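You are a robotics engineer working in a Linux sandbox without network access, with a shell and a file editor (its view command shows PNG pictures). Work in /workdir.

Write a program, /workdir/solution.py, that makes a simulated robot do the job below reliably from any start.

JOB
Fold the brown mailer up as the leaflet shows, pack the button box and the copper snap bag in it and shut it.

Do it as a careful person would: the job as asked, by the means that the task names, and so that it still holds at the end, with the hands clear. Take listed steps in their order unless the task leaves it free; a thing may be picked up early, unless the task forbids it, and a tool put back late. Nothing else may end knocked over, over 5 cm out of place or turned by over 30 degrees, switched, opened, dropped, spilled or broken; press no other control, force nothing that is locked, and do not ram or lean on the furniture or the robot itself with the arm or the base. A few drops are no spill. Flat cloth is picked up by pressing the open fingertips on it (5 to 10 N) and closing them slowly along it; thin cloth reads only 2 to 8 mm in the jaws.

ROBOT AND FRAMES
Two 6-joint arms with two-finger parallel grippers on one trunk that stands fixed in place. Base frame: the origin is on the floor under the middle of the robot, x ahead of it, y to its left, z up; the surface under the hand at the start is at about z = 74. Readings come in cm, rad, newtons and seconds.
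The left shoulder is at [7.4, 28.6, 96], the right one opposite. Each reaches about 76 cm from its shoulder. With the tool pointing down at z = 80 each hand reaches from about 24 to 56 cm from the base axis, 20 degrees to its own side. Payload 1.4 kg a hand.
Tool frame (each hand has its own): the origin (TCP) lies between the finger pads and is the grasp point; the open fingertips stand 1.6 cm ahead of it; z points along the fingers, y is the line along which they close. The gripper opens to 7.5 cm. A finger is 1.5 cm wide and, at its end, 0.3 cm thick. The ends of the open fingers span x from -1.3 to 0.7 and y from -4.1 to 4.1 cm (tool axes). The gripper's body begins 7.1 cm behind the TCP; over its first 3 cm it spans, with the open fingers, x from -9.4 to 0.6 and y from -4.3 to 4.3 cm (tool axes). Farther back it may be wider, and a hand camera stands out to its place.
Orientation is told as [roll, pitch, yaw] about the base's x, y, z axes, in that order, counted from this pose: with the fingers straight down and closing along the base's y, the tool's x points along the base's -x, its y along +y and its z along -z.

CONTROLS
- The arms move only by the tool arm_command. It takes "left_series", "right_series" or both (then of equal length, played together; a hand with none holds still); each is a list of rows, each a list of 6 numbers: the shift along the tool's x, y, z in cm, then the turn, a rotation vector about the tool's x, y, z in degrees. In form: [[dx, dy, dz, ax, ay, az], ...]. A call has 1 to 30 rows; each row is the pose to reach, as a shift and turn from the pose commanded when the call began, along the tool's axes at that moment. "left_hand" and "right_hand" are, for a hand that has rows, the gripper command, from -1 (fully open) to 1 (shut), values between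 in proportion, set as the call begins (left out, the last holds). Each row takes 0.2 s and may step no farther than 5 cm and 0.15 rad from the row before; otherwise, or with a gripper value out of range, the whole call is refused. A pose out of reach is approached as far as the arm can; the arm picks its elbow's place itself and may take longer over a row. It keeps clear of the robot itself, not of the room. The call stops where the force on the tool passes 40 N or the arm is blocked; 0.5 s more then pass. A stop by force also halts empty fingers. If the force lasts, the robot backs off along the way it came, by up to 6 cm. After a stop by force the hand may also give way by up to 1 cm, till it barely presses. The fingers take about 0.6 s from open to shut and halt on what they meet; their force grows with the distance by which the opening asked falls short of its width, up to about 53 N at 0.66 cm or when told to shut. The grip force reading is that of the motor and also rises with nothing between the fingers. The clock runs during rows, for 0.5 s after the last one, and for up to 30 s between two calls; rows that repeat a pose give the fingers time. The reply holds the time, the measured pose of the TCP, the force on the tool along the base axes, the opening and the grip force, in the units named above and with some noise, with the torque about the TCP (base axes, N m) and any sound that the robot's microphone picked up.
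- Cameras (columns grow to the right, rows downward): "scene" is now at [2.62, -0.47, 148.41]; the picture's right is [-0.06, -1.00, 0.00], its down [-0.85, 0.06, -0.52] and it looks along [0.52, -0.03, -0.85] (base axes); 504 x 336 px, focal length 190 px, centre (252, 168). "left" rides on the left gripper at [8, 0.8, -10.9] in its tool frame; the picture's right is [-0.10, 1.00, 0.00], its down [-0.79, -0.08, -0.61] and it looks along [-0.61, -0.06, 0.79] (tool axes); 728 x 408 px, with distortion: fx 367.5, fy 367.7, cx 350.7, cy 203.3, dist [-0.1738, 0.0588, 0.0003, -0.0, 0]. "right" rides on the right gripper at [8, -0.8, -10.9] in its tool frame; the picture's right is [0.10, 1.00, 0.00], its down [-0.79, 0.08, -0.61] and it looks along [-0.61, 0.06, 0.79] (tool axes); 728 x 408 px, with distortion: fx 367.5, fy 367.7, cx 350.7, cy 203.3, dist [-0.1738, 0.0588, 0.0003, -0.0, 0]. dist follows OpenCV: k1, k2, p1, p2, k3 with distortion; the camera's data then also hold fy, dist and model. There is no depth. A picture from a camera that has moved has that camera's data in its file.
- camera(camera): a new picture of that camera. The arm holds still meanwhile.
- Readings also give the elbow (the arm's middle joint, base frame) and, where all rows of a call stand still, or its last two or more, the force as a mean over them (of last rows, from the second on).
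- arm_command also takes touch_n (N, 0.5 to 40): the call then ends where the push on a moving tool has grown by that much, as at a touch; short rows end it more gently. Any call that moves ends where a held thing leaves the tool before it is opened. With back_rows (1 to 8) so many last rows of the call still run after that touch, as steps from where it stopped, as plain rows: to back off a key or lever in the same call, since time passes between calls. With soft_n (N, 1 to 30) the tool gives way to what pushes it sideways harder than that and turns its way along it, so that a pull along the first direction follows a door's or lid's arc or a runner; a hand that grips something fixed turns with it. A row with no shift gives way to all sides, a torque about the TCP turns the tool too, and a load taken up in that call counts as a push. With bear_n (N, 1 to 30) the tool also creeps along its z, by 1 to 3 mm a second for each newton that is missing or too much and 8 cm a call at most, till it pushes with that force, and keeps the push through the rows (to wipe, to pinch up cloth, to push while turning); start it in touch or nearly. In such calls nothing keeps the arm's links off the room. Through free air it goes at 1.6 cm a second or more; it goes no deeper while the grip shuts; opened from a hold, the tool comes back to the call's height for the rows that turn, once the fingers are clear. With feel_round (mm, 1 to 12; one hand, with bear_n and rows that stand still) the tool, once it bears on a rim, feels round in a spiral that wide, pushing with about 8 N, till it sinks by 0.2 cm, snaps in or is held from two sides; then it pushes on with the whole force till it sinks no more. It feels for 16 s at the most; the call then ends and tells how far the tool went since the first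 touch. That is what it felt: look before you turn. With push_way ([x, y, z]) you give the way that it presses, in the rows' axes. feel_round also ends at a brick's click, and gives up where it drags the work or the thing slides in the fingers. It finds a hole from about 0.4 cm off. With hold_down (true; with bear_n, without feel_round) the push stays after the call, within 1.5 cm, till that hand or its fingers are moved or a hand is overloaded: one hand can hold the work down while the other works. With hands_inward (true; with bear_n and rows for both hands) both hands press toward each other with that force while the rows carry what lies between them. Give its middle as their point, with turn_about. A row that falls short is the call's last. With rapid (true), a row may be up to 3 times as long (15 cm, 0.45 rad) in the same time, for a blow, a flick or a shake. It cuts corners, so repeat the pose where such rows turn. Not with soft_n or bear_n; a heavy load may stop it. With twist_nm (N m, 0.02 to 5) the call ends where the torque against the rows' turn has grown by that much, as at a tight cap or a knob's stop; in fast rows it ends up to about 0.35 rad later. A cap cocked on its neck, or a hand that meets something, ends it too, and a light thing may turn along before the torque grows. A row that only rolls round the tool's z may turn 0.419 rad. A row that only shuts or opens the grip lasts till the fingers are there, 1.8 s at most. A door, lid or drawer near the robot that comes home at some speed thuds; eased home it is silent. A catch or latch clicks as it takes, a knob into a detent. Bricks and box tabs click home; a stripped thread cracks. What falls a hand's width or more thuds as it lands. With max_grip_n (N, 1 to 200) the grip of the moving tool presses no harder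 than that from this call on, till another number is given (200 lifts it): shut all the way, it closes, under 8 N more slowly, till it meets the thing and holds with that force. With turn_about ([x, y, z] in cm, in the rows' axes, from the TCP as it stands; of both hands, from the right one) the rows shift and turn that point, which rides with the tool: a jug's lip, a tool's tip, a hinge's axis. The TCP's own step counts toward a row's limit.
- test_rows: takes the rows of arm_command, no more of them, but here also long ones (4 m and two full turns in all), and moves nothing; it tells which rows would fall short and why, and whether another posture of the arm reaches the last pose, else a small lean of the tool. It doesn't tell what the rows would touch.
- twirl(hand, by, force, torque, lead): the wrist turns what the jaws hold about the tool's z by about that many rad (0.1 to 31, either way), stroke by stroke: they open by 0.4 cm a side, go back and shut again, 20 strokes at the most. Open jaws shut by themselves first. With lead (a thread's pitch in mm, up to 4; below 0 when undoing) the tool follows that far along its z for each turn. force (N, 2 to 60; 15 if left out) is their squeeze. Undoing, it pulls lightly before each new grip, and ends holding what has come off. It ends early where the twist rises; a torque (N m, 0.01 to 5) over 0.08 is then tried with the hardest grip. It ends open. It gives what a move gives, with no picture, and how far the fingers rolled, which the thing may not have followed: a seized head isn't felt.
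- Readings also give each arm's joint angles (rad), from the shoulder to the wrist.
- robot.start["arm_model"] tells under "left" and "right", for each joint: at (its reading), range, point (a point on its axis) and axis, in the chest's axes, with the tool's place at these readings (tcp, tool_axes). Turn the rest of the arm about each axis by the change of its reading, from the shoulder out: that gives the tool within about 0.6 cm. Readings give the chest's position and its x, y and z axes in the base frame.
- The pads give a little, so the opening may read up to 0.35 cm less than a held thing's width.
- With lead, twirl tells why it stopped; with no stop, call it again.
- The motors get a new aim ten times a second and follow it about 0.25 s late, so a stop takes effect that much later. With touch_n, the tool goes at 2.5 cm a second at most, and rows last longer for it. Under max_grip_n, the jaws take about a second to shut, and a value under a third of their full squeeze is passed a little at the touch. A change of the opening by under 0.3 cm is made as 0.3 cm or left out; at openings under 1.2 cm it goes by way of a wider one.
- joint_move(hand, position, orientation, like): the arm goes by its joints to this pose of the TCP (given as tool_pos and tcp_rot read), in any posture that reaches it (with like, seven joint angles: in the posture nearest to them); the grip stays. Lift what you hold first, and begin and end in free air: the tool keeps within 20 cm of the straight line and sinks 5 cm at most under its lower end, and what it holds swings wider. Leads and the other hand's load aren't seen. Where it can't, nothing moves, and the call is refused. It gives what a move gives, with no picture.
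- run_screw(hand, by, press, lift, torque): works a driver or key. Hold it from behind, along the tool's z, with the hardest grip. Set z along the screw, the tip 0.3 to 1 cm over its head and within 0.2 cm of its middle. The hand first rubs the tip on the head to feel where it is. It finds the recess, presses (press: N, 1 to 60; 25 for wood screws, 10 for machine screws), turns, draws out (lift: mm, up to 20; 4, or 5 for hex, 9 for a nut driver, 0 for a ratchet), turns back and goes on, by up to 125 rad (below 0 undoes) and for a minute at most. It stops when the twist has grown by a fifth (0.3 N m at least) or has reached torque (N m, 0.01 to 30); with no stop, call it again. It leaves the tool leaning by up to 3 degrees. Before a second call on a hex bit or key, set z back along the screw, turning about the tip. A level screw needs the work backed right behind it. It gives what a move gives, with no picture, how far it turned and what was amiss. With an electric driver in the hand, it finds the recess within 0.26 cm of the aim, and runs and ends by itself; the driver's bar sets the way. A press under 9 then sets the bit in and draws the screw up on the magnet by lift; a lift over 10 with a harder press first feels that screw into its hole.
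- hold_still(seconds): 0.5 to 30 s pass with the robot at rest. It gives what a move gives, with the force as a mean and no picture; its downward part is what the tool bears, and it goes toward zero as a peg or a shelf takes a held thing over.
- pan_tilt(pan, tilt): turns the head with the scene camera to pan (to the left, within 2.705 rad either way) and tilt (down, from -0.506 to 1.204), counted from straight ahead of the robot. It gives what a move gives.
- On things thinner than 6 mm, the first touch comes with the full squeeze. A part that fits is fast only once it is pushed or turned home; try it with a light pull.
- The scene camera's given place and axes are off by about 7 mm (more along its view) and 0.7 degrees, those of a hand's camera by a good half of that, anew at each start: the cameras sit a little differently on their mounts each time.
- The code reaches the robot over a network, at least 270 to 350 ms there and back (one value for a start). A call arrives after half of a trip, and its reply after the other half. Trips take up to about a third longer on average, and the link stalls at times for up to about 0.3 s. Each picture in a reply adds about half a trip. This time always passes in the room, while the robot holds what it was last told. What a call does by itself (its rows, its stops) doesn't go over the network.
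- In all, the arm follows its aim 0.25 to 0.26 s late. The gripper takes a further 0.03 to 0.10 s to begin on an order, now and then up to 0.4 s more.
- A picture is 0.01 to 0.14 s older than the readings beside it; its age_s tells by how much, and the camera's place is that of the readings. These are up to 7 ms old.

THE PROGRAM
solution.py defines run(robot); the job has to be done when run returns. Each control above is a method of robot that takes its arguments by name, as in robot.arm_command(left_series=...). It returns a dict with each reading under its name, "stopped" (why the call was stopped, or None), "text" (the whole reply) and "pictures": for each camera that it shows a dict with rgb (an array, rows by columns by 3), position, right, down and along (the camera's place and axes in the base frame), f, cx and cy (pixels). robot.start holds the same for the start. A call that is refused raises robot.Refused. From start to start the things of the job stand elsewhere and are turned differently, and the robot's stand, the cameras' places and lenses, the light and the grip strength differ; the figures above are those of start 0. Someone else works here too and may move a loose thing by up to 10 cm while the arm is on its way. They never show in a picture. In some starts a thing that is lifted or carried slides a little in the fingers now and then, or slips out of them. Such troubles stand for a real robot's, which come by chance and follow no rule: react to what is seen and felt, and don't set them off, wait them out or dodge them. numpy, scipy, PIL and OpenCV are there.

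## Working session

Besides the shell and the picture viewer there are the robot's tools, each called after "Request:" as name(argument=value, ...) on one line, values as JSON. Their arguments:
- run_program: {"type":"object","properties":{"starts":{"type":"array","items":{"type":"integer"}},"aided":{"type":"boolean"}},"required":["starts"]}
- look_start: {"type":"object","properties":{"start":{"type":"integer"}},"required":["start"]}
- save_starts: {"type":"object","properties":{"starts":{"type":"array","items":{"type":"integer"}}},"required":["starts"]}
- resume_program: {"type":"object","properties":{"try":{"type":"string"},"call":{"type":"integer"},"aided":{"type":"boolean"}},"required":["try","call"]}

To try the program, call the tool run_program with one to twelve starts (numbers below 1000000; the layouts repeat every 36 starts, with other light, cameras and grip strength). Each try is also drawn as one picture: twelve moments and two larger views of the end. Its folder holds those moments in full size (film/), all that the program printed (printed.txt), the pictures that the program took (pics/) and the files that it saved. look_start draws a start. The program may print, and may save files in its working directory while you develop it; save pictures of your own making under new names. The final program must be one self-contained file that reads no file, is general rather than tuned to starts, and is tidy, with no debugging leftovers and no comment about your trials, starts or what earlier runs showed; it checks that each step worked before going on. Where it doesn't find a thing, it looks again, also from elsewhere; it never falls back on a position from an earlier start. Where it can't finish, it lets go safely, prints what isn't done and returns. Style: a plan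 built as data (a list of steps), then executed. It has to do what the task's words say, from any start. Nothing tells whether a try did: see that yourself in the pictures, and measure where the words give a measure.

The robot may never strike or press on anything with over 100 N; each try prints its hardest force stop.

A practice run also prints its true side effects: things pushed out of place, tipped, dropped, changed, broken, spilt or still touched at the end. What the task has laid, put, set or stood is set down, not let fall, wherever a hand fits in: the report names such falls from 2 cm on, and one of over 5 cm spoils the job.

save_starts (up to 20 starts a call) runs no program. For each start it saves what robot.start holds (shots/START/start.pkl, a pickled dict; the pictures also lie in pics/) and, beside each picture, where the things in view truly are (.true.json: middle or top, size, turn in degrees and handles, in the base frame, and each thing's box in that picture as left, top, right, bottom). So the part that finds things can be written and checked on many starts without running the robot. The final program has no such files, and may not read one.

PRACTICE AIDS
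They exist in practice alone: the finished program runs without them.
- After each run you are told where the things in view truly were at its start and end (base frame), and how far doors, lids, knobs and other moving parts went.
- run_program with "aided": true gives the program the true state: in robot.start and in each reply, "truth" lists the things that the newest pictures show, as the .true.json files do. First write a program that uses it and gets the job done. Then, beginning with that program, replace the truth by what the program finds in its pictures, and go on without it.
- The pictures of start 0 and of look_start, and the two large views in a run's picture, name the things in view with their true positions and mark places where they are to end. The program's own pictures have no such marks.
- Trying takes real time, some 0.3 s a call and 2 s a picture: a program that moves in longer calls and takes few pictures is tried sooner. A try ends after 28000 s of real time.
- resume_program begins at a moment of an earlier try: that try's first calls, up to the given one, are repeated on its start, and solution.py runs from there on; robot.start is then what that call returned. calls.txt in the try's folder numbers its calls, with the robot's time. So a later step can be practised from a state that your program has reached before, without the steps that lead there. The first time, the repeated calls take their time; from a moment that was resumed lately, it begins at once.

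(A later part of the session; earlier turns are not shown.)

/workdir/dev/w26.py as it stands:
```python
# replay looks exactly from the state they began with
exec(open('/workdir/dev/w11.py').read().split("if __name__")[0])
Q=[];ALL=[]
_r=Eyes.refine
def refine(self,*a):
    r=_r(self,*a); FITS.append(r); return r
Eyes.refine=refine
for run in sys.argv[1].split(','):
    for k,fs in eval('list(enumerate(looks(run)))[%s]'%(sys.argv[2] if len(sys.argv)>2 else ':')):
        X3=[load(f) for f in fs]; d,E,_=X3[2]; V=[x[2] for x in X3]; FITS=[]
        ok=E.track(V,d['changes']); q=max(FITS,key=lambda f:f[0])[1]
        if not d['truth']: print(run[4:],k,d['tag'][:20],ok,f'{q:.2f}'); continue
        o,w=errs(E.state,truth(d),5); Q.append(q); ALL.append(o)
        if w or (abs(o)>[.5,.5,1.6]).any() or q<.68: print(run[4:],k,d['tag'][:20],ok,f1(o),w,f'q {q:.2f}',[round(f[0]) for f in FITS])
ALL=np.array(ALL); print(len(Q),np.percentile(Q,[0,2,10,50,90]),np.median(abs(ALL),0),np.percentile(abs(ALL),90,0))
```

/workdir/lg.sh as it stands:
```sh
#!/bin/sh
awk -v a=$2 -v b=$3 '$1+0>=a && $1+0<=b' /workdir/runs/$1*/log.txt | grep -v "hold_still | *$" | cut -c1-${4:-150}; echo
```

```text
truly, parts that move: brown mailer front wall turns from 90 (shut) to 0 (open) degrees: 0 at the start, 0 to 148.6 on the way, 89.2 at the end; brown mailer right front ear turns from 90 (shut) to 0 (open) degrees: -0 at the start, -27.8 to 145.3 on the way, 89.4 at the end; brown mailer right outer wall turns from 90 (shut) to 0 (open) degrees: -0 at the start, -0 to 90.4 on the way, 89.6 at the end; brown mailer left front ear turns from 90 (shut) to 0 (open) degrees: -0 at the start, -27.8 to 145.1 on the way, 89.4 at the end; brown mailer right lid wing turns from 90 (shut) to 0 (open) degrees: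 0 at the start, 0 to 166.9 on the way, 95.4 at the end; brown mailer right wall top turns from 90 (shut) to 0 (open) degrees: -0 at the start, -0 to 99.4 on the way, 83.9 at the end; brown mailer right back ear turns from 90 (shut) to 0 (open) degrees: 0 at the start, -23.9 to 142.1 on the way, 89.4 at the end; brown mailer right inner wall turns from 90 (shut) to 0 (open) degrees: -0 at the start, -0 to 119.1 on the way, 95.3 at the end
[25] edge 21 far 64 mid 5 M 39.2,11.4,-167.4 G -0.1,0.3,0.6
The mailer is folded, packed and shut.
last: [398] press lid home: 92 88 off 0.2,-0.2,-0.5 {'Lto': 5, 'Lin': -6, 'Rto': 6, 'Rin': -6}  t=926

start 191: the program ran to its end; ended at 913 s after 398 calls; force stops 0; side effects: none; picture: runs/104_start191/film.png
truly, at the start (base frame, cm): brown mailer middle [40.2, 5.0, 74.1], turned 47.0 degrees; button box middle [48.9, -28.8, 74.9], turned 173.0 degrees; brown mailer inside top [39.9, 5.3, 74.3], turned 47.0 degrees; copper snap bag middle [31.7, 34.3, 74.9], turned 115.0 degrees; brown mailer left wall top middle [29.8, -6.2, 74.1], turned to -0.0 degrees (shut 90.0, open 0.0); brown mailer left inner wall middle [27.6, -8.6, 74.1], turned to -0.0 degrees (shut 90.0, open 0.0); brown mailer left outer wall middle [32.1, -3.7, 74.1], turned to -0.0 degrees (shut 90.0, open 0.0); brown mailer left front ear middle [38.8, -8.4, 74.1], turned to -0.0 degrees (shut 90.0, open 0.0); brown mailer left back ear middle [26.9, 2.6, 74.1], turned to 0.0 degrees (shut 90.0, open 0.0); brown mailer lid middle [28.2, 16.0, 74.1], turned to -0.0 degrees (shut 90.0, open 0.0); brown mailer back wall middle [34.1, 10.6, 74.1], turned to -0.0 degrees (shut 90.0, open 0.0); brown mailer front wall middle [46.2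, -0.5, 74.1], turned to 0.0 degrees (shut 90.0, open 0.0); brown mailer right lid wing middle [35.0, 23.3, 74.1], turned to 0.0 degrees (shut 90.0, open 0.0); brown mailer tuck flap middle [22.6, 21.2, 74.1], turned to -0.0 degrees (shut 90.0, open 0.0); brown mailer left lid wing middle [21.5, 8.7, 74.1], turned to 0.0 degrees (shut 90.0, open 0.0); brown mailer right back ear middle [41.5, 18.4, 74.1], turned to 0.0 degrees (shut 90.0, open 0.0)
truly, at the end (base frame, cm): brown mailer middle [42.5, 1.3, 74.1], turned -90.0 degrees; brown mailer left wall top middle [42.4, 9.8, 80.2], turned to 90.5 degrees (shut 90.0, open 0.0); brown mailer left front ear middle [39.5, 9.8, 77.1], turned to 89.4 degrees (shut 90.0, open 0.0); brown mailer left outer wall middle [42.4, 10.1, 77.2], turned to 89.5 degrees (shut 90.0, open 0.0); brown mailer right wall top middle [42.5, -7.2, 80.2], turned to 92.2 degrees (shut 90.0, open 0.0); brown mailer left inner wall middle [42.4, 9.4, 77.3], turned to 88.8 degrees (shut 90.0, open 0.0); brown mailer left lid wing middle [42.6, 8.9, 77.8], turned to 93.2 degrees (shut 90.0, open 0.0); brown mailer right front ear middle [39.6, -7.2, 77.1], turned to 89.4 degrees (shut 90.0, open 0.0); brown mailer right outer wall middle [42.6, -7.6, 77.2], turned to 89.6 degrees (shut 90.0, open 0.0); brown mailer right inner wall middle [42.5, -6.8, 77.3], turned to 87.1 degrees (shut 90.0, open 0.0); brown mailer right lid wing middle [42.7, -6.2, 77.8], turned to 95.7 degrees (shut 90.0, open 0.0); brown mailer front wall middle [37.3, 1.3, 77.2], turned to 89.2 degrees (shut 90.0, open 0.0); brown mailer tuck flap middle [37.6, 1.3, 77.1], turned to 88.1 degrees (shut 90.0, open 0.0); brown mailer lid middle [42.5, 1.3, 80.0], turned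 to 91.4 degrees (shut 90.0, open 0.0); brown mailer back wall middle [47.6, 1.3, 77.2], turned to 91.2 degrees (shut 90.0, open 0.0); teal thread cone middle [41.5, -44.2, 79.6], turned 120.0 degrees
truly, parts that move: brown mailer left wall top turns from 90 (shut) to 0 (open) degrees: -0 at the start, -0 to 99.7 on the way, 90.5 at the end; brown mailer left inner wall turns from 90 (shut) to 0 (open) degrees: -0 at the start, -0 to 119.5 on the way, 88.8 at the end; brown mailer left outer wall turns from 90 (shut) to 0 (open) degrees: -0 at the start, -0 to 90.4 on the way, 89.5 at the end; brown mailer left front ear turns from 90 (shut) to 0 (open) degrees: -0 at the start, -27.2 to 146.4 on the way, 89.4 at the end; brown mailer left back ear turns from 90 (shut) to 0 (open) degrees: 0 at the start, -23.5 to 132.3 on the way, 89.4 at the end; brown mailer lid turns from 90 (shut) to 0 (open) degrees: -0 at the start, -11.3 to 91.5 on the way, 91.4 at the end; brown mailer back wall turns from 90 (shut) to 0 (open) degrees: -0 at the start, -0 to 146.4 on the way, 91.2 at the end; brown mailer front wall turns from 90 (shut) to 0 (open) degrees: 0 at the start, 0 to 148.1 on the way, 89.2 at the end
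[25] edge 24 far 68 mid 5 M 39.0,5.1,47.4 G -1.2,0.1,0.4
The mailer is folded, packed and shut.
last: [398] press lid home: 91 88 off -0.0,0.1,0.1 {'tu': -7}  t=913

start 192: the program ran to its end; ended at 946 s after 395 calls; force stops 0; side effects: none; picture: runs/104_start192/film.png
truly, at the start (base frame, cm): brown mailer middle [46.1, -0.3, 74.1], turned 101.0 degrees; button box middle [53.2, -28.8, 74.9], turned 8.0 degrees; brown mailer inside top [45.8, -0.4, 74.3], turned 101.0 degrees; copper snap bag middle [34.0, 31.4, 74.9], turned 3.0 degrees; plain mast rod middle [31.5, -51.5, 81.0], turned -90.0 degrees; knurled mast rod middle [31.5, -46.0, 81.0], turned -90.0 degrees; orange thread cone middle [41.5, -53.5, 79.6], turned -20.0 degrees; black thumb nut middle [31.5, -56.5, 76.1], turned -90.0 degrees; teal thread cone middle [41.5, -44.2, 79.6], turned 120.0 degrees; peg block middle [31.5, -51.0, 75.2], turned -90.0 degrees; brown mailer right back ear middle [36.1, 8.6, 74.1], turned to 0.0 degrees (shut 90.0, open 0.0); brown mailer right lid wing middle [28.3, 6.2, 74.1], turned to 0.0 degrees (shut 90.0, open 0.0); yellow thread cone middle [51.0, -53.5, 79.6], turned -90.0 degrees; brown mailer right wall top middle [43.1, 14.7, 74.1], turned to -0.0 degrees (shut 90.0, open 0.0); brown mailer right inner wall middle [42.5, 17.9, 74.1], turned to -0.0 degrees (shut 90.0, open 0.0); brown mailer right outer wall middle [43.8, 11.3, 74.1], turned to -0.0 degrees (shut 90.0, open 0.0)
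truly, at the end (base frame, cm): brown mailer middle [43.1, 2.2, 74.1], turned -93.0 degrees; brown mailer left wall top middle [43.5, 10.7, 80.3], turned to 90.0 degrees (shut 90.0, open 0.0); brown mailer left front ear middle [40.6, 10.8, 77.1], turned to 89.4 degrees (shut 90.0, open 0.0); brown mailer left outer wall middle [43.6, 11.0, 77.2], turned to 89.5 degrees (shut 90.0, open 0.0); brown mailer left inner wall middle [43.5, 10.3, 77.3], turned to 89.3 degrees (shut 90.0, open 0.0); brown mailer left lid wing middle [43.6, 9.7, 77.8], turned to 93.4 degrees (shut 90.0, open 0.0); brown mailer right wall top middle [42.7, -6.3, 80.2], turned to 92.8 degrees (shut 90.0, open 0.0); brown mailer right outer wall middle [42.7, -6.7, 77.2], turned to 89.6 degrees (shut 90.0, open 0.0); brown mailer right inner wall middle [42.7, -5.9, 77.3], turned to 86.5 degrees (shut 90.0, open 0.0); brown mailer front wall middle [37.9, 2.4, 77.2], turned to 89.2 degrees (shut 90.0, open 0.0); brown mailer tuck flap middle [38.2, 2.4, 77.1], turned to 88.1 degrees (shut 90.0, open 0.0); brown mailer right lid wing middle [42.9, -5.2, 77.8], turned to 98.6 degrees (shut 90.0, open 0.0); brown mailer lid middle [43.2, 2.2, 80.0], turned to 91.5 degrees (shut 90.0, open 0.0); brown mailer back wall middle [48.2, 1.9, 77.2], turned to 91.2 degrees (shut 90.0, open 0.0); knurled mast rod middle [31.5, -46.0, 81.0], turned -90.0 degrees; teal thread cone middle [41.5, -44.2, 79.6], turned 120.0 degrees
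truly, parts that move: brown mailer right back ear turns from 90 (shut) to 0 (open) degrees: 0 at the start, -23.8 to 147.5 on the way, 89.4 at the end; brown mailer right lid wing turns from 90 (shut) to 0 (open) degrees: 0 at the start, -0.1 to 168.2 on the way, 98.6 at the end; brown mailer right wall top turns from 90 (shut) to 0 (open) degrees: -0 at the start, -0.1 to 99.5 on the way, 92.8 at the end; brown mailer right inner wall turns from 90 (shut) to 0 (open) degrees: -0 at the start, -0 to 116.5 on the way, 86.5 at the end; brown mailer right outer wall turns from 90 (shut) to 0 (open) degrees: -0 at the start, -0 to 90.4 on the way, 89.6 at the end; brown mailer left lid wing turns from 90 (shut) to 0 (open) degrees: 0 at the start, -0.1 to 159.4 on the way, 93.4 at the end; brown mailer left back ear turns from 90 (shut) to 0 (open) degrees: 0 at the start, -23.8 to 134.9 on the way, 89.4 at the end; brown mailer tuck flap turns from 90 (shut) to 0 (open) degrees: -0 at the start, -0 to 115.8 on the way, 88.1 at the end
[25] edge 23 far 68 mid 5 M 45.5,0.3,101.8 G -0.6,0.6,0.8
The mailer is folded, packed and shut.
last: [395] press lid home: 92 88 off -0.0,-0.0,-0.3 {'tu': -13}  t=946

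start 198: the program ran to its end; ended at 964 s after 397 calls; force stops 0; side effects: none; picture: runs/104_start198/film.png
truly, at the start (base frame, cm): brown mailer middle [39.7, 2.0, 74.1], turned -77.0 degrees; button box middle [44.3, -26.6, 74.9], turned 164.0 degrees; brown mailer inside top [40.1, 2.0, 74.3], turned -77.0 degrees; copper snap bag middle [31.0, 39.5, 74.9], turned -73.0 degrees; brown mailer left front ear middle [29.4, 10.6, 74.1], turned to -0.0 degrees (shut 90.0, open 0.0); brown mailer left wall top middle [36.2, 16.8, 74.1], turned to -0.0 degrees (shut 90.0, open 0.0); brown mailer left inner wall middle [35.5, 20.0, 74.1], turned to -0.0 degrees (shut 90.0, open 0.0); brown mailer left outer wall middle [37.0, 13.5, 74.1], turned to -0.0 degrees (shut 90.0, open 0.0); brown mailer front wall middle [31.7, 0.1, 74.1], turned to 0.0 degrees (shut 90.0, open 0.0); brown mailer right front ear middle [34.3, -10.3, 74.1], turned to -0.0 degrees (shut 90.0, open 0.0); brown mailer left back ear middle [45.1, 14.3, 74.1], turned to 0.0 degrees (shut 90.0, open 0.0); brown mailer right outer wall middle [42.4, -9.6, 74.1], turned to -0.0 degrees (shut 90.0, open 0.0); brown mailer right wall top middle [43.2, -12.9, 74.1], turned to -0.0 degrees (shut 90.0, open 0.0); brown mailer right inner wall middle [43.9, -16.1, 74.1], turned to -0.0 degrees (shut 90.0, open 0.0); brown mailer back wall middle [47.7, 3.8, 74.1], turned to -0.0 degrees (shut 90.0, open 0.0); brown mailer right back ear middle [50.0, -6.7, 74.1], turned to 0.0 degrees (shut 90.0, open 0.0)
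truly, at the end (base frame, cm): brown mailer middle [41.7, 2.3, 74.1], turned -93.0 degrees; brown mailer left wall top middle [42.2, 10.9, 80.3], turned to 84.2 degrees (shut 90.0, open 0.0); brown mailer left front ear middle [39.2, 11.0, 77.1], turned to 89.4 degrees (shut 90.0, open 0.0); brown mailer left outer wall middle [42.2, 11.2, 77.2], turned to 89.6 degrees (shut 90.0, open 0.0); brown mailer left inner wall middle [42.1, 10.5, 77.4], turned to 95.1 degrees (shut 90.0, open 0.0); brown mailer left lid wing middle [42.2, 9.8, 77.8], turned to 95.3 degrees (shut 90.0, open 0.0); brown mailer right wall top middle [41.2, -6.2, 80.2], turned to 92.8 degrees (shut 90.0, open 0.0); brown mailer right outer wall middle [41.2, -6.5, 77.2], turned to 89.6 degrees (shut 90.0, open 0.0); brown mailer right inner wall middle [41.2, -5.8, 77.3], turned to 86.5 degrees (shut 90.0, open 0.0); brown mailer right lid wing middle [41.4, -5.1, 77.8], turned to 95.4 degrees (shut 90.0, open 0.0); brown mailer front wall middle [36.5, 2.6, 77.2], turned to 89.2 degrees (shut 90.0, open 0.0); brown mailer tuck flap middle [36.8, 2.6, 77.1], turned to 88.1 degrees (shut 90.0, open 0.0); brown mailer lid middle [41.7, 2.3, 80.0], turned to 91.5 degrees (shut 90.0, open 0.0); brown mailer back wall middle [46.8, 2.1, 77.2], turned to 91.2 degrees (shut 90.0, open 0.0); knurled mast rod middle [31.5, -46.0, 81.0], turned -90.0 degrees; teal thread cone middle [41.5, -44.2, 79.6], turned 120.0 degrees
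truly, parts that move: brown mailer left front ear turns from 90 (shut) to 0 (open) degrees: -0 at the start, -28.3 to 144.3 on the way, 89.4 at the end; brown mailer left wall top turns from 90 (shut) to 0 (open) degrees: -0 at the start, -0.1 to 99.6 on the way, 84.2 at the end; brown mailer left inner wall turns from 90 (shut) to 0 (open) degrees: -0 at the start, -0 to 119.4 on the way, 95.1 at the end; brown mailer left outer wall turns from 90 (shut) to 0 (open) degrees: -0 at the start, -0 to 90.4 on the way, 89.6 at the end; brown mailer front wall turns from 90 (shut) to 0 (open) degrees: 0 at the start, 0 to 148.7 on the way, 89.2 at the end; brown mailer right front ear turns from 90 (shut) to 0 (open) degrees: -0 at the start, -28.3 to 145.4 on the way, 89.4 at the end; brown mailer left back ear turns from 90 (shut) to 0 (open) degrees: 0 at the start, -23.9 to 131.9 on the way, 89.4 at the end; brown mailer right outer wall turns from 90 (shut) to 0 (open) degrees: -0 at the start, -0 to 90.4 on the way, 89.6 at the end
[25] edge 24 far 69 mid 5 M 39.4,1.8,-76.7 G -0.3,-0.2,0.3
The mailer is folded, packed and shut.
last: [397] press lid home: 92 88 off -0.1,0.1,-0.4 {'Lto': 5, 'Lin': -6}  t=964

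start 199: the program ran to its end; ended at 922 s after 386 calls; force stops 0; side effects: none; picture: runs/104_start199/film.png
truly, at the start (base frame, cm): brown mailer middle [40.4, 11.5, 74.1], turned 138.0 degrees; button box middle [49.1, -15.8, 74.9], turned -52.0 degrees; brown mailer inside top [40.1, 11.2, 74.3], turned 138.0 degrees; copper snap bag middle [24.9, 51.3, 74.9], turned -169.0 degrees; knurled mast rod middle [26.5, -46.0, 81.0], turned -90.0 degrees; teal thread cone middle [36.5, -44.2, 79.6], turned 120.0 degrees; plain mast rod middle [26.5, -51.5, 81.0], turned -90.0 degrees; orange thread cone middle [36.5, -53.5, 79.6], turned -20.0 degrees; purple thread cone middle [46.0, -44.2, 79.6], turned 50.0 degrees; brown mailer right front ear middle [37.8, 24.7, 74.1], turned to -0.0 degrees (shut 90.0, open 0.0); brown mailer right inner wall middle [26.6, 24.0, 74.1], turned to -0.0 degrees (shut 90.0, open 0.0); peg block middle [26.5, -51.0, 75.2], turned -90.0 degrees; brown mailer right wall top middle [29.1, 21.8, 74.1], turned to -0.0 degrees (shut 90.0, open 0.0); brown mailer right outer wall middle [31.6, 19.5, 74.1], turned to -0.0 degrees (shut 90.0, open 0.0); black thumb nut middle [26.5, -56.5, 76.1], turned -90.0 degrees; yellow thread cone middle [46.0, -53.5, 79.6], turned -90.0 degrees
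truly, at the end (base frame, cm): brown mailer middle [40.5, 2.8, 74.1], turned -93.0 degrees; brown mailer left wall top middle [41.0, 11.3, 80.3], turned to 88.3 degrees (shut 90.0, open 0.0); brown mailer left front ear middle [38.1, 11.5, 77.1], turned to 89.4 degrees (shut 90.0, open 0.0); brown mailer left outer wall middle [41.0, 11.7, 77.2], turned to 89.5 degrees (shut 90.0, open 0.0); brown mailer left lid wing middle [41.1, 10.4, 77.8], turned to 92.0 degrees (shut 90.0, open 0.0); brown mailer left inner wall middle [41.0, 11.0, 77.3], turned to 91.0 degrees (shut 90.0, open 0.0); brown mailer right wall top middle [40.1, -5.7, 80.3], turned to 89.1 degrees (shut 90.0, open 0.0); brown mailer right outer wall middle [40.1, -6.0, 77.2], turned to 89.5 degrees (shut 90.0, open 0.0); brown mailer right inner wall middle [40.1, -5.3, 77.3], turned to 90.2 degrees (shut 90.0, open 0.0); brown mailer right lid wing middle [40.3, -4.7, 77.8], turned to 95.7 degrees (shut 90.0, open 0.0); brown mailer front wall middle [35.4, 3.1, 77.2], turned to 89.2 degrees (shut 90.0, open 0.0); brown mailer tuck flap middle [35.7, 3.1, 77.1], turned to 88.1 degrees (shut 90.0, open 0.0); brown mailer lid middle [40.6, 2.8, 80.0], turned to 91.5 degrees (shut 90.0, open 0.0); brown mailer back wall middle [45.6, 2.6, 77.2], turned to 91.2 degrees (shut 90.0, open 0.0); teal thread cone middle [36.5, -44.2, 79.6], turned 120.0 degrees; knurled mast rod middle [26.5, -46.0, 81.0], turned -90.0 degrees
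truly, parts that move: brown mailer right front ear turns from 90 (shut) to 0 (open) degrees: -0 at the start, -28.2 to 146.4 on the way, 89.4 at the end; brown mailer right inner wall turns from 90 (shut) to 0 (open) degrees: -0 at the start, -0 to 119.2 on the way, 90.2 at the end; brown mailer right wall top turns from 90 (shut) to 0 (open) degrees: -0 at the start, -0 to 99.6 on the way, 89.1 at the end; brown mailer right outer wall turns from 90 (shut) to 0 (open) degrees: -0 at the start, -0 to 90.4 on the way, 89.5 at the end; brown mailer tuck flap turns from 90 (shut) to 0 (open) degrees: -0 at the start, -0 to 125.3 on the way, 88.1 at the end; brown mailer left lid wing turns from 90 (shut) to 0 (open) degrees: 0 at the start, -0.1 to 157 on the way, 92 at the end; brown mailer lid turns from 90 (shut) to 0 (open) degrees: -0 at the start, -11 to 91.5 on the way, 91.5 at the end; brown mailer right back ear turns from 90 (shut) to 0 (open) degrees: 0 at the start, -23.9 to 146.1 on the way, 89.4 at the end
[25] edge 21 far 63 mid 5 M 40.5,11.7,137.7 G 0.1,0.2,-0.3
The mailer is folded, packed and shut.
last: [386] press lid home: 92 88 off 0.0,-0.1,0.3   t=922

start 200: the program ran to its end; ended at 952 s after 401 calls; force stops 0; side effects: none; picture: runs/104_start200/film.png
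truly, at the start (base frame, cm): brown mailer middle [39.9, 10.8, 74.1], turned -115.0 degrees; button box middle [56.3, -13.6, 74.9], turned 53.0 degrees; brown mailer inside top [40.2, 10.6, 74.3], turned -115.0 degrees; copper snap bag middle [55.4, 37.3, 74.9], turned -118.0 degrees; knurled mast rod middle [36.5, -46.0, 81.0], turned -90.0 degrees; plain mast rod middle [36.5, -51.5, 81.0], turned -90.0 degrees; teal thread cone middle [46.5, -44.2, 79.6], turned 120.0 degrees; peg block middle [36.5, -51.0, 75.2], turned -90.0 degrees; black thumb nut middle [36.5, -56.5, 76.1], turned -90.0 degrees; orange thread cone middle [46.5, -53.5, 79.6], turned -20.0 degrees; purple thread cone middle [56.0, -44.2, 79.6], turned 50.0 degrees; yellow thread cone middle [56.0, -53.5, 79.6], turned -90.0 degrees; brown mailer right inner wall middle [31.9, -6.0, 74.1], turned to -0.0 degrees (shut 90.0, open 0.0); brown mailer left front ear middle [37.2, 24.0, 74.1], turned to -0.0 degrees (shut 90.0, open 0.0); brown mailer left inner wall middle [47.8, 27.6, 74.1], turned to -0.0 degrees (shut 90.0, open 0.0); bar rest middle [39.5, -78.0, 74.6], turned -90.0 degrees
truly, at the end (base frame, cm): brown mailer middle [42.6, 1.7, 74.1], turned -90.0 degrees; brown mailer left wall top middle [42.6, 10.3, 80.3], turned to 88.7 degrees (shut 90.0, open 0.0); brown mailer left front ear middle [39.7, 10.3, 77.1], turned to 89.4 degrees (shut 90.0, open 0.0); brown mailer left outer wall middle [42.6, 10.6, 77.2], turned to 89.5 degrees (shut 90.0, open 0.0); brown mailer left inner wall middle [42.6, 9.9, 77.3], turned to 90.7 degrees (shut 90.0, open 0.0); brown mailer left lid wing middle [42.7, 9.3, 77.8], turned to 94.0 degrees (shut 90.0, open 0.0); brown mailer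 right wall top middle [42.5, -6.8, 80.3], turned to 89.0 degrees (shut 90.0, open 0.0); brown mailer right front ear middle [39.6, -6.8, 77.1], turned to 89.4 degrees (shut 90.0, open 0.0); brown mailer right outer wall middle [42.5, -7.1, 77.2], turned to 89.5 degrees (shut 90.0, open 0.0); brown mailer right inner wall middle [42.5, -6.4, 77.3], turned to 90.4 degrees (shut 90.0, open 0.0); brown mailer right lid wing middle [42.7, -5.7, 77.8], turned to 97.4 degrees (shut 90.0, open 0.0); brown mailer front wall middle [37.4, 1.8, 77.2], turned to 89.2 degrees (shut 90.0, open 0.0); brown mailer tuck flap middle [37.7, 1.8, 77.1], turned to 88.1 degrees (shut 90.0, open 0.0); brown mailer lid middle [42.6, 1.7, 80.0], turned to 91.5 degrees (shut 90.0, open 0.0); brown mailer back wall middle [47.7, 1.7, 77.2], turned to 91.2 degrees (shut 90.0, open 0.0); knurled mast rod middle [36.5, -46.0, 81.0], turned -90.0 degrees
truly, parts that move: brown mailer right inner wall turns from 90 (shut) to 0 (open) degrees: -0 at the start, -0 to 119.1 on the way, 90.4 at the end; brown mailer left front ear turns from 90 (shut) to 0 (open) degrees: -0 at the start, -28.8 to 145.4 on the way, 89.4 at the end; brown mailer left inner wall turns from 90 (shut) to 0 (open) degrees: -0 at the start, -0 to 119.2 on the way, 90.7 at the end; brown mailer left wall top turns from 90 (shut) to 0 (open) degrees: -0 at the start, -0 to 99.7 on the way, 88.7 at the end; brown mailer left outer wall turns from 90 (shut) to 0 (open) degrees: -0 at the start, -0 to 90.4 on the way, 89.5 at the end; brown mailer front wall turns from 90 (shut) to 0 (open) degrees: 0 at the start, 0 to 148.8 on the way, 89.2 at the end; brown mailer right wall top turns from 90 (shut) to 0 (open) degrees: -0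 at the start, -0 to 99.6 on the way, 89 at the end; brown mailer right outer wall turns from 90 (shut) to 0 (open) degrees: -0 at the start, -0 to 90.4 on the way, 89.5 at the end
[25] edge 29 far 69 mid 5 M 40.1,11.1,-115.5 G 0.2,0.3,-0.5
The mailer is folded, packed and shut.
last: [401] press lid home: 92 88 off -0.0,0.2,0.3 {'tu': -15}  t=951

start 208: the program ran to its end; ended at 329 s after 125 calls; force stops 0; side effects: none; picture: runs/104_start208/film.png
truly, at the start (base frame, cm): brown mailer middle [44.7, -17.5, 74.1], turned -40.0 degrees; button box middle [46.7, -45.9, 74.9], turned -160.0 degrees; brown mailer inside top [45.0, -17.2, 74.3], turned -40.0 degrees; copper snap bag middle [49.4, 28.2, 74.9], turned 15.0 degrees; knurled mast rod middle [36.5, -61.0, 81.0], turned -90.0 degrees; plain mast rod middle [36.5, -66.5, 81.0], turned -90.0 degrees; peg block middle [36.5, -66.0, 75.2], turned -90.0 degrees; teal thread cone middle [46.5, -59.2, 79.6], turned 120.0 degrees; black thumb nut middle [36.5, -71.5, 76.1], turned -90.0 degrees; orange thread cone middle [46.5, -68.5, 79.6], turned -20.0 degrees; purple thread cone middle [56.0, -59.2, 79.6], turned 50.0 degrees; brown mailer front wall middle [39.5, -23.8, 74.1], turned to 0.0 degrees (shut 90.0, open 0.0); brown mailer right front ear middle [47.8, -30.6, 74.1], turned to -0.0 degrees (shut 90.0, open 0.0)
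truly, at the end (base frame, cm): brown mailer middle [41.4, 2.7, 74.2], turned -5.0 degrees; button box middle [46.7, -45.9, 74.9], turned -160.0 degrees; brown mailer inside top [41.5, 3.1, 74.3], turned -5.0 degrees; copper snap bag middle [55.7, 27.7, 75.0]; brown mailer left lid wing middle [31.7, 5.3, 84.6], turned to -0.0 degrees (shut 90.0, open 0.0); brown mailer left back ear middle [31.9, 9.6, 77.3], turned to -42.9 degrees (shut 90.0, open 0.0); brown mailer lid middle [41.6, 4.4, 84.6], turned to 15.2 degrees (shut 90.0, open 0.0); brown mailer back wall middle [41.8, 7.2, 77.2], turned to 101.3 degrees (shut 90.0, open 0.0); brown mailer tuck flap middle [41.3, 1.1, 91.5], turned to -0.7 degrees (shut 90.0, open 0.0); brown mailer left front ear middle [30.1, -4.2, 75.3], turned to -3.1 degrees (shut 90.0, open 0.0); brown mailer left outer wall middle [29.6, 3.7, 74.2], turned to 0.1 degrees (shut 90.0, open 0.0); brown mailer front wall middle [40.8, -5.2, 75.4], turned to 23.6 degrees (shut 90.0, open 0.0); brown mailer left wall top middle [26.2, 4.0, 74.2], turned to -0.1 degrees (shut 90.0, open 0.0); brown mailer left inner wall middle [22.9, 4.3, 74.2], turned to -0.1 degrees (shut 90.0, open 0.0); brown mailer right lid wing middle [51.5, 3.6, 84.6], turned to -0.0 degrees (shut 90.0, open 0.0); brown mailer right back ear middle [52.1, 7.9, 77.3], turned to -42.9 degrees (shut 90.0, open 0.0)
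truly, parts that move: brown mailer front wall turns from 90 (shut) to 0 (open) degrees: 0 at the start, 0 to 149 on the way, 23.6 at the end; brown mailer right front ear turns from 90 (shut) to 0 (open) degrees: -0 at the start, -29.7 to 0.1 on the way, -0.8 at the end; brown mailer left front ear turns from 90 (shut) to 0 (open) degrees: -0 at the start, -29.7 to -0 on the way, -3.1 at the end; brown mailer left outer wall turns from 90 (shut) to 0 (open) degrees: -0 at the start, -0 to 1.3 on the way, 0.1 at the end; brown mailer right outer wall turns from 90 (shut) to 0 (open) degrees: -0 at the start, -0 to 1.3 on the way, 0.1 at the end; brown mailer left wall top turns from 90 (shut) to 0 (open) degrees: -0 at the start, -0.1 to -0 on the way, -0.1 at the end; brown mailer right wall top turns from 90 (shut) to 0 (open) degrees: -0 at the start, -0 to 0.1 on the way, 0.1 at the end; brown mailer left lid wing turns from 90 (shut) to 0 (open) degrees: 0 at the start, 0 to 0.2 on the way, -0 at the end
[25] edge 28 far 75 mid 0 M 44.6,-17.2,-40.0 G -0.1,0.3,-0.0
Stopped: the mailer is not to be made out.  Not done: fold the front and back walls up; fold the left ears in; fold the right ears in; roll the right wall in; roll the left wall in; pack the button box; pack the copper snap bag; shut the lid; press the lid home.
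last: [103] fold front and back wa: 89 87 -11 -14 -11 -14 off 0.2,-0.1,0.1 {'fr': -13, 'Lfrea': 9, 'Rfrea': 9}  t=328

start 209: the program ran to its end; ended at 942 s after 410 calls; force stops 0; side effects: none; picture: runs/104_start209/film.png
truly, at the start (base frame, cm): brown mailer middle [42.9, -0.9, 74.1], turned -78.0 degrees; button box middle [54.0, -27.6, 74.9], turned -147.0 degrees; brown mailer inside top [43.3, -0.8, 74.3], turned -78.0 degrees; copper snap bag middle [47.1, 27.2, 74.9], turned -24.0 degrees; knurled mast rod middle [36.5, -61.0, 81.0], turned -90.0 degrees; plain mast rod middle [36.5, -66.5, 81.0], turned -90.0 degrees; teal thread cone middle [46.5, -59.2, 79.6], turned 120.0 degrees; peg block middle [36.5, -66.0, 75.2], turned -90.0 degrees; black thumb nut middle [36.5, -71.5, 76.1], turned -90.0 degrees; orange thread cone middle [46.5, -68.5, 79.6], turned -20.0 degrees; purple thread cone middle [56.0, -59.2, 79.6], turned 50.0 degrees; brown mailer left inner wall middle [38.9, 17.2, 74.1], turned to -0.0 degrees (shut 90.0, open 0.0); brown mailer left wall top middle [39.6, 14.0, 74.1], turned to -0.0 degrees (shut 90.0, open 0.0); brown mailer right inner wall middle [47.0, -19.1, 74.1], turned to -0.0 degrees (shut 90.0, open 0.0); yellow thread cone middle [56.0, -68.5, 79.6], turned -90.0 degrees; brown mailer right front ear middle [37.4, -13.2, 74.1], turned to -0.0 degrees (shut 90.0, open 0.0)
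truly, at the end (base frame, cm): brown mailer middle [44.3, -0.4, 74.1], turned -93.0 degrees; brown mailer right wall top middle [43.9, -8.9, 80.3], turned to 89.0 degrees (shut 90.0, open 0.0); brown mailer right front ear middle [41.0, -8.7, 77.1], turned to 89.4 degrees (shut 90.0, open 0.0); brown mailer left front ear middle [41.8, 8.3, 77.1], turned to 89.4 degrees (shut 90.0, open 0.0); brown mailer left wall top middle [44.7, 8.1, 80.2], turned to 93.4 degrees (shut 90.0, open 0.0); brown mailer right outer wall middle [43.9, -9.2, 77.2], turned to 89.5 degrees (shut 90.0, open 0.0); brown mailer right inner wall middle [43.9, -8.5, 77.3], turned to 90.4 degrees (shut 90.0, open 0.0); brown mailer right lid wing middle [44.1, -7.9, 77.8], turned to 95.3 degrees (shut 90.0, open 0.0); brown mailer left outer wall middle [44.7, 8.5, 77.2], turned to 89.6 degrees (shut 90.0, open 0.0); brown mailer left inner wall middle [44.7, 7.8, 77.2], turned to 86.0 degrees (shut 90.0, open 0.0); brown mailer left lid wing middle [44.8, 7.0, 77.8], turned to 99.1 degrees (shut 90.0, open 0.0); brown mailer front wall middle [39.1, -0.1, 77.2], turned to 89.2 degrees (shut 90.0, open 0.0); brown mailer tuck flap middle [39.4, -0.1, 77.1], turned to 88.1 degrees (shut 90.0, open 0.0); brown mailer lid middle [44.3, -0.4, 80.0], turned to 91.5 degrees (shut 90.0, open 0.0); brown mailer back wall middle [49.4, -0.6, 77.2], turned to 91.2 degrees (shut 90.0, open 0.0)
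truly, parts that move: brown mailer left inner wall turns from 90 (shut) to 0 (open) degrees: -0 at the start, -0 to 113.7 on the way, 86 at the end; brown mailer left wall top turns from 90 (shut) to 0 (open) degrees: -0 at the start, -0 to 99.7 on the way, 93.4 at the end; brown mailer right inner wall turns from 90 (shut) to 0 (open) degrees: -0 at the start, -0 to 119.2 on the way, 90.4 at the end; brown mailer right front ear turns from 90 (shut) to 0 (open) degrees: -0 at the start, -28.1 to 146.3 on the way, 89.4 at the end; brown mailer left outer wall turns from 90 (shut) to 0 (open) degrees: -0 at the start, -0 to 90.4 on the way, 89.6 at the end; brown mailer left front ear turns from 90 (shut) to 0 (open) degrees: -0 at the start, -28.1 to 144.6 on the way, 89.4 at the end; brown mailer left back ear turns from 90 (shut) to 0 (open) degrees: 0 at the start, -23.9 to 136.8 on the way, 89.4 at the end; brown mailer right wall top turns from 90 (shut) to 0 (open) degrees: -0 at the start, -0 to 99.6 on the way, 89 at the end
[25] edge 29 far 75 mid 0 M 42.5,-0.9,-77.4 G -0.4,0.0,0.6
The mailer is folded, packed and shut.
last: [410] press lid home: 92 88 off -0.0,0.0,-0.1 {'tu': -14}  t=942

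start 210: the program ran to its end; ended at 932 s after 399 calls; force stops 0; side effects: none; picture: runs/104_start210/film.png
truly, at the start (base frame, cm): brown mailer middle [47.1, 2.7, 74.1], turned -118.0 degrees; button box middle [41.0, -28.9, 74.9], turned 133.0 degrees; brown mailer inside top [47.5, 2.5, 74.3], turned -118.0 degrees; copper snap bag middle [54.2, 32.1, 74.9], turned -154.0 degrees; brown mailer right inner wall middle [38.5, -13.8, 74.1], turned to -0.0 degrees (shut 90.0, open 0.0); brown mailer right wall top middle [40.0, -10.9, 74.1], turned to -0.0 degrees (shut 90.0, open 0.0); brown mailer right front ear middle [35.0, -3.1, 74.1], turned to -0.0 degrees (shut 90.0, open 0.0); brown mailer front wall middle [39.9, 6.5, 74.1], turned to 0.0 degrees (shut 90.0, open 0.0); brown mailer right outer wall middle [41.6, -7.9, 74.1], turned to -0.0 degrees (shut 90.0, open 0.0); brown mailer left front ear middle [45.0, 15.9, 74.1], turned to -0.0 degrees (shut 90.0, open 0.0); brown mailer right back ear middle [49.2, -10.6, 74.1], turned to 0.0 degrees (shut 90.0, open 0.0); brown mailer left outer wall middle [52.7, 13.2, 74.1], turned to -0.0 degrees (shut 90.0, open 0.0); brown mailer left wall top middle [54.3, 16.2, 74.1], turned to -0.0 degrees (shut 90.0, open 0.0); brown mailer left inner wall middle [55.8, 19.1, 74.1], turned to -0.0 degrees (shut 90.0, open 0.0); brown mailer right lid wing middle [56.9, -13.7, 74.1], turned to 0.0 degrees (shut 90.0, open 0.0); brown mailer back wall middle [54.4, -1.2, 74.1], turned to -0.0 degrees (shut 90.0, open 0.0)
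truly, at the end (base frame, cm): brown mailer middle [43.3, -1.2, 74.1], turned -92.0 degrees; brown mailer right wall top middle [42.9, -9.7, 80.3], turned to 89.3 degrees (shut 90.0, open 0.0); brown mailer right front ear middle [40.0, -9.6, 77.1], turned to 89.4 degrees (shut 90.0, open 0.0); brown mailer right outer wall middle [42.9, -10.1, 77.2], turned to 89.5 degrees (shut 90.0, open 0.0); brown mailer left wall top middle [43.6, 7.3, 80.3], turned to 90.4 degrees (shut 90.0, open 0.0); brown mailer left front ear middle [40.7, 7.4, 77.1], turned to 89.4 degrees (shut 90.0, open 0.0); brown mailer right inner wall middle [42.9, -9.4, 77.3], turned to 90.0 degrees (shut 90.0, open 0.0); brown mailer right lid wing middle [43.1, -8.6, 77.8], turned to 97.9 degrees (shut 90.0, open 0.0); brown mailer left outer wall middle [43.7, 7.6, 77.2], turned to 89.5 degrees (shut 90.0, open 0.0); brown mailer left inner wall middle [43.6, 6.9, 77.3], turned to 88.9 degrees (shut 90.0, open 0.0); brown mailer left lid wing middle [43.7, 6.2, 77.8], turned to 97.3 degrees (shut 90.0, open 0.0); brown mailer front wall middle [38.1, -1.0, 77.2], turned to 89.2 degrees (shut 90.0, open 0.0); brown mailer tuck flap middle [38.4, -1.0, 77.1], turned to 88.1 degrees (shut 90.0, open 0.0); brown mailer lid middle [43.3, -1.2, 80.0], turned to 91.5 degrees (shut 90.0, open 0.0); brown mailer back wall middle [48.4, -1.5, 77.2], turned to 91.2 degrees (shut 90.0, open 0.0); teal thread cone middle [46.5, -54.2, 79.6], turned 120.0 degrees
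truly, parts that move: brown mailer right inner wall turns from 90 (shut) to 0 (open) degrees: -0 at the start, -0 to 119.2 on the way, 90 at the end; brown mailer right wall top turns from 90 (shut) to 0 (open) degrees: -0 at the start, -0 to 99.6 on the way, 89.3 at the end; brown mailer right front ear turns from 90 (shut) to 0 (open) degrees: -0 at the start, -27.9 to 145.2 on the way, 89.4 at the end; brown mailer front wall turns from 90 (shut) to 0 (open) degrees: 0 at the start, 0 to 148.6 on the way, 89.2 at the end; brown mailer right outer wall turns from 90 (shut) to 0 (open) degrees: -0 at the start, -0 to 90.4 on the way, 89.5 at the end; brown mailer left front ear turns from 90 (shut) to 0 (open) degrees: -0 at the start, -27.9 to 144.9 on the way, 89.4 at the end; brown mailer right back ear turns from 90 (shut) to 0 (open) degrees: 0 at the start, -23.9 to 150 on the way, 89.4 at the end; brown mailer left outer wall turns from 90 (shut) to 0 (open) degrees: -0 at the start, -0 to 90.4 on the way, 89.5 at the end
[25] edge 30 far 75 mid 0 M 46.9,2.9,-117.3 G -0.2,0.2,0.7
The mailer is folded, packed and shut.
last: [399] press lid home: 92 88 off -0.1,0.0,-0.1 {'tu': -14}  t=931

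start 213: the program ran to its end; ended at 948 s after 398 calls; force stops 0; side effects: none; picture: runs/104_start213/film.png
truly, at the start (base frame, cm): brown mailer middle [31.8, 10.5, 74.1], turned -69.0 degrees; button box middle [43.2, -35.2, 74.9], turned 154.0 degrees; brown mailer inside top [32.2, 10.7, 74.3], turned -69.0 degrees; copper snap bag middle [48.6, 35.2, 74.9], turned -108.0 degrees; knurled mast rod middle [26.5, -51.0, 81.0], turned -90.0 degrees; teal thread cone middle [36.5, -49.2, 79.6], turned 120.0 degrees; plain mast rod middle [26.5, -56.5, 81.0], turned -90.0 degrees; orange thread cone middle [36.5, -58.5, 79.6], turned -20.0 degrees; purple thread cone middle [46.0, -49.2, 79.6], turned 50.0 degrees; peg block middle [26.5, -56.0, 75.2], turned -90.0 degrees; black thumb nut middle [26.5, -61.5, 76.1], turned -90.0 degrees; yellow thread cone middle [46.0, -58.5, 79.6], turned -90.0 degrees; brown mailer left inner wall middle [25.1, 27.8, 74.1], turned to -0.0 degrees (shut 90.0, open 0.0); brown mailer left wall top middle [26.3, 24.8, 74.1], turned to -0.0 degrees (shut 90.0, open 0.0); brown mailer left back ear middle [35.5, 23.5, 74.1], turned to 0.0 degrees (shut 90.0, open 0.0); brown mailer left lid wing middle [43.4, 25.7, 74.1], turned to 0.0 degrees (shut 90.0, open 0.0)
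truly, at the end (base frame, cm): brown mailer middle [42.3, -0.3, 74.1], turned -93.0 degrees; brown mailer right wall top middle [41.9, -8.8, 80.3], turned to 85.9 degrees (shut 90.0, open 0.0); brown mailer left wall top middle [42.7, 8.2, 80.3], turned to 84.1 degrees (shut 90.0, open 0.0); brown mailer left front ear middle [39.8, 8.3, 77.1], turned to 89.4 degrees (shut 90.0, open 0.0); brown mailer right front ear middle [38.9, -8.7, 77.1], turned to 89.4 degrees (shut 90.0, open 0.0); brown mailer right outer wall middle [41.8, -9.2, 77.2], turned to 89.6 degrees (shut 90.0, open 0.0); brown mailer left outer wall middle [42.7, 8.5, 77.2], turned to 89.6 degrees (shut 90.0, open 0.0); brown mailer right inner wall middle [41.9, -8.5, 77.3], turned to 93.4 degrees (shut 90.0, open 0.0); brown mailer left inner wall middle [42.7, 7.8, 77.4], turned to 95.2 degrees (shut 90.0, open 0.0); brown mailer right lid wing middle [42.0, -7.7, 77.8], turned to 99.0 degrees (shut 90.0, open 0.0); brown mailer left lid wing middle [42.8, 7.1, 77.8], turned to 95.9 degrees (shut 90.0, open 0.0); brown mailer front wall middle [37.1, -0.1, 77.2], turned to 89.2 degrees (shut 90.0, open 0.0); brown mailer tuck flap middle [37.4, -0.1, 77.1], turned to 88.1 degrees (shut 90.0, open 0.0); brown mailer lid middle [42.3, -0.3, 80.0], turned to 91.5 degrees (shut 90.0, open 0.0); brown mailer back wall middle [47.4, -0.6, 77.2], turned to 91.2 degrees (shut 90.0, open 0.0); teal thread cone middle [36.5, -49.2, 79.6], turned 120.0 degrees
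truly, parts that move: brown mailer left inner wall turns from 90 (shut) to 0 (open) degrees: -0 at the start, -0 to 119.4 on the way, 95.2 at the end; brown mailer left wall top turns from 90 (shut) to 0 (open) degrees: -0 at the start, -0 to 99.7 on the way, 84.1 at the end; brown mailer left back ear turns from 90 (shut) to 0 (open) degrees: 0 at the start, -26.1 to 133.9 on the way, 89.4 at the end; brown mailer left lid wing turns from 90 (shut) to 0 (open) degrees: 0 at the start, 0 to 164.2 on the way, 95.9 at the end; brown mailer left outer wall turns from 90 (shut) to 0 (open) degrees: -0 at the start, -0 to 90.4 on the way, 89.6 at the end; brown mailer left front ear turns from 90 (shut) to 0 (open) degrees: -0 at the start, -38.4 to 144.8 on the way, 89.4 at the end; brown mailer right front ear turns from 90 (shut) to 0 (open) degrees: -0 at the start, -38.4 to 146.3 on the way, 89.4 at the end; brown mailer right inner wall turns from 90 (shut) to 0 (open) degrees: -0 at the start, -0 to 119.4 on the way, 93.4 at the end
[25] edge 21 far 67 mid 0 M 31.8,10.9,-68.6 G -0.0,0.4,0.4
The mailer is folded, packed and shut.
last: [398] press lid home: 92 88 off -0.0,-0.2,0.0 {'tu': -10, 'Lto': 5, 'Lin': -6}  t=948
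```

```bash
cd /workdir; cat runs/104_start208/steps.txt; ./lg.sh 104_start208 78 130 200; cat dev/w9.py; python3 dev/w26.py 104_start208
```

```text
[36] move copper snap bag o:   
[45] lay blank sideways:  off 0.2,-0.1,0.1  
[57] lift tuck flap: 17 off 0.2,-0.0,0.2  
[69] lift front wall: 13 off 0.1,-0.1,0.2  
[81] lift front wall: 25 off 0.2,-0.1,0.1  
[103] fold front and back wa: 89 87 -11 -14 -11 -14 off 0.2,-0.1,0.1 {'fr': -13, 'Lfrea': 9, 'Rfrea': 9} 
82 179 l13 0.0,5.6,6.3 e0.0,0.1,-0.2 g0.0 F6 |  
83 182 l10 -0.1,2.5,0.5 e-0.1,-0.0,0.1 g0.0 F15 |  
84 185 r10 -2.4,-14.0,7.0 e-0.1,-0.0,0.0 g0.0 F2 |  
85 187 r9 -2.4,-10.0,0.5 e-0.1,-0.1,-0.1 g0.0 F4 |  
86 190 r9 -2.5,-2.2,3.4 e-0.2,-0.3,-0.4 g0.0 F6 | fr=135 
87 191 r3 -2.6,-1.7,3.1 e-0.3,0.0,-0.1 g0.0 F14 | fr=142 Lfrea=-12 Rfrea=-12 
88 196 l17 -0.1,28.1,2.6 e-0.1,-0.2,0.1 g0.0 F4 | fr=144 Lfrea=-17 Rfrea=-17 
89 198 l5 0.0,24.6,0.4 e0.0,0.2,-0.2 g0.0 F5 | ba=1 li=2 tu=20 
90 204 l28 -0.1,-0.7,17.3 e-0.1,-0.3,0.9 g0.0 F3 | fr=145 ba=100 li=10 tu=23 Lfrea=-19 Rfrea=-19 
91 209 hold_still | ba=101 li=9 tu=22 Lfrea=-20 Rfrea=-20 
92 212 l14 0.2,22.2,4.8 e0.2,0.2,-0.2 g0.0 F4 | fr=146 ba=53 li=1 tu=19 
93 218 l25 -0.4,1.1,3.7 e-0.4,0.0,0.5 g0.0 F20 | ba=141 li=-3 tu=17 Lbaea=-7 Lfrea=-22 Rbaea=-7 Rfrea=-22 
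94 227 hold_still | ba=146 li=-9 tu=16 Lbaea=-22 Lfrea=-23 Rbaea=-22 Rfrea=-23 
95 228 l2 -0.5,0.8,3.4 e-0.5,-0.3,0.2 g0.0 F24 r2 -2.6,-1.5,2.9 e-0.3,-0.0,-0.1 g0.0 F25 | fr=148 li=-10 Lbaea=-23 Lfrea=-25 Rbaea=-23 Rfrea=-25 
96 237 hold_still | fr=149 Lbaea=-24 Lfrea=-30 Rbaea=-24 Rfrea=-30 
97 239 l5 -0.4,1.0,3.4 e-0.4,-0.1,0.2 g0.0 F2 r5 -2.6,-1.6,2.7 e-0.3,-0.1,-0.2 g0.0 F3 | fr=146 ba=143 li=-4 tu=15 Lbaea=-21 Lfrea=-27 Rbaea=-21 Rfrea=-27 
98 243 l13 -0.1,14.1,8.8 e-0.1,0.1,-0.2 g0.0 F4 r13 -0.1,-13.9,8.8 e-0.1,0.1,-0.2 g0.0 F6 | fr=89 ba=87 li=0 Lbaea=-11 Lfrea=-14 Rbaea=-11 Rfrea=-14 M=40.3,-6.6,-3.0 
99 246 l10 -9.9,25.2,26.2 e-0.1,-0.1,0.1 g0.0 F0 r10 -8.5,-11.8,26.3 e-0.0,0.0,0.2 g0.0 F4 |  
104 258 l19 -0.2,1.5,6.1 e-0.2,0.5,-0.4 g0.0 F6 | ba=115 li=1 tu=18 M=40.1,-7.6,-3.0 
105 260 l9 -0.2,-0.7,3.5 e-0.2,-1.7,3.0 g0.0 F23 | fr=88 ba=147 Lbaea=-22 Rbaea=-22 M=40.2,-7.6,-4.0 
106 263 r10 -2.4,-13.9,7.5 e-0.1,0.1,0.5 g0.0 F2 | fr=69 ba=152 li=4 tu=22 Lbaea=-39 Rbaea=-39 
107 266 r9 -2.1,-10.8,2.2 e0.2,-0.9,1.6 g0.0 F13 | fr=26 ba=162 li=12 tu=39 Lbaea=-75 Lfrea=-3 Rbaea=-75 Rfrea=-2 M=40.6,-5.1,-3.0 
108 268 r9 -2.6,-4.4,2.3 e-0.3,-2.5,-1.5 g0.0 F15 | fr=12 ba=163 li=17 tu=17 Lbaea=-79 Lfrea=-1 Rou=1 Rbaea=-79 Rfrea=-1 M=41.0,-0.8,-5.0 
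109 270 r3 -2.8,-4.1,0.9 e-0.5,-2.4,-2.3 g0.0 F24 | fr=0 li=25 tu=-7 Lfrea=0 Rfrea=0 
110 272 l6 0.0,1.1,7.4 e0.0,0.1,-1.6 g0.0 F1 | fr=10 ba=160 li=26 tu=-11 Lbaea=-72 Rou=0 Rbaea=-72 M=40.5,1.2,-5.0 
111 276 l16 -0.1,22.1,4.8 e-0.1,0.1,-0.2 g0.0 F5 | fr=11 ba=159 tu=-12 Lbaea=-70 Rbaea=-70 
112 282 l25 -0.7,0.6,1.6 e-0.7,-0.5,-1.6 g0.0 F15 | fr=5 li=29 tu=-11 Lou=1 Lbaea=-71 Rou=1 Rbaea=-72 M=40.7,1.2,-5.0 
113 291 hold_still | fr=4 tu=-12 Lbaea=-74 Rbaea=-74 
114 292 l2 -0.7,0.6,1.5 e-0.7,-0.5,-1.8 g0.0 F20 r2 -3.0,-2.2,1.0 e-0.7,-0.7,-1.9 g0.0 F24 | fr=0 ba=161 tu=-10 
116 303 l5 -0.3,1.0,2.2 e-0.3,-0.1,-1.0 g0.0 F3 r5 -2.6,-1.8,1.7 e-0.3,-0.3,-1.2 g0.0 F2 | fr=16 ba=158 li=24 tu=-3 Lbaea=-70 Lfrea=-1 Rou=0 Rbaea=-70 Rfrea=-1 M=41.2,1.8,-6.0 
117 306 l13 -0.2,13.9,8.8 e-0.2,-0.1,-0.2 g0.0 F3 r13 -0.2,-14.1,8.9 e-0.2,-0.1,-0.1 g0.0 F5 | fr=24 ba=101 li=15 tu=-1 Lou=0 Lbaea=-43 Lfrea=-3 Rbaea=-43 M=41.3,3.0,-5.0 
118 309 l10 -10.3,24.8,26.3 e-0.1,0.0,0.1 g0.0 F2 r10 -8.4,-12.4,26.3 e-0.1,-0.1,0.1 g0.0 F3 |  
122 328 l12 -9.5,24.6,14.3 e-0.0,-0.1,0.3 g0.0 F2 r12 -7.6,-12.0,14.2 e0.1,0.0,0.2 g0.0 F5 |  

# w9.py run:k ... : replay a look from the state it began with; overlay
exec(open('/workdir/dev/w11.py').read().split("if __name__")[0])
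ims=[]
for a in sys.argv[1:]:
    run,k=a.split(':'); run=os.path.basename(glob.glob('/workdir/runs/'+run)[0]); fs=looks(run)[int(k)]; X3=[load(f) for f in fs]; d,E,_=X3[2]; V=[x[2] for x in X3]
    t=time.time(); q=E.track(V,d['changes']); print(a,d['tag'],q,f'{time.time()-t:.1f}s',f1(E.state[STAND]),E.state[FOLDS].round())
    if d['truth']: s=truth(d); print('  ',errs(E.state,s,4),'true',E.refine(V,s.copy(),{})[:2],'est',E.refine(V,E.state.copy(),{})[:2])
    ims+=[crop(x[0],x[2],state_frames(E.state),.3) for x in X3]
sheet(ims,3)
start208 5 fold the front and b True 0.2,-0.1,0.1 {'fr': -13} q 0.82 [1510, 1510, 1517, 1510, 1494]
start208 6 fold the front and b False 0.0,-9.7,2.1 {'fr': 53, 'ba': -14, 'li': -16, 'tu': 16, 'Lbaea': 33, 'Rbaea': 32} q 0.35 [435, 601, 565, 1026, 1022, 768, 744, 985, 1032]
start208 7 fold the front and b False 0.0,-9.7,2.1 {'fr': 53, 'ba': -14, 'li': -16, 'tu': 16, 'Lbaea': 33, 'Rbaea': 32} q 0.41 [679, 932, 888, 1101, 1093, 1053, 966, 1234, 1230]
8 [0.35 0.36 0.39 0.81 0.83] [0.16 0.11 0.14] [0.23 9.72 2.12]
```

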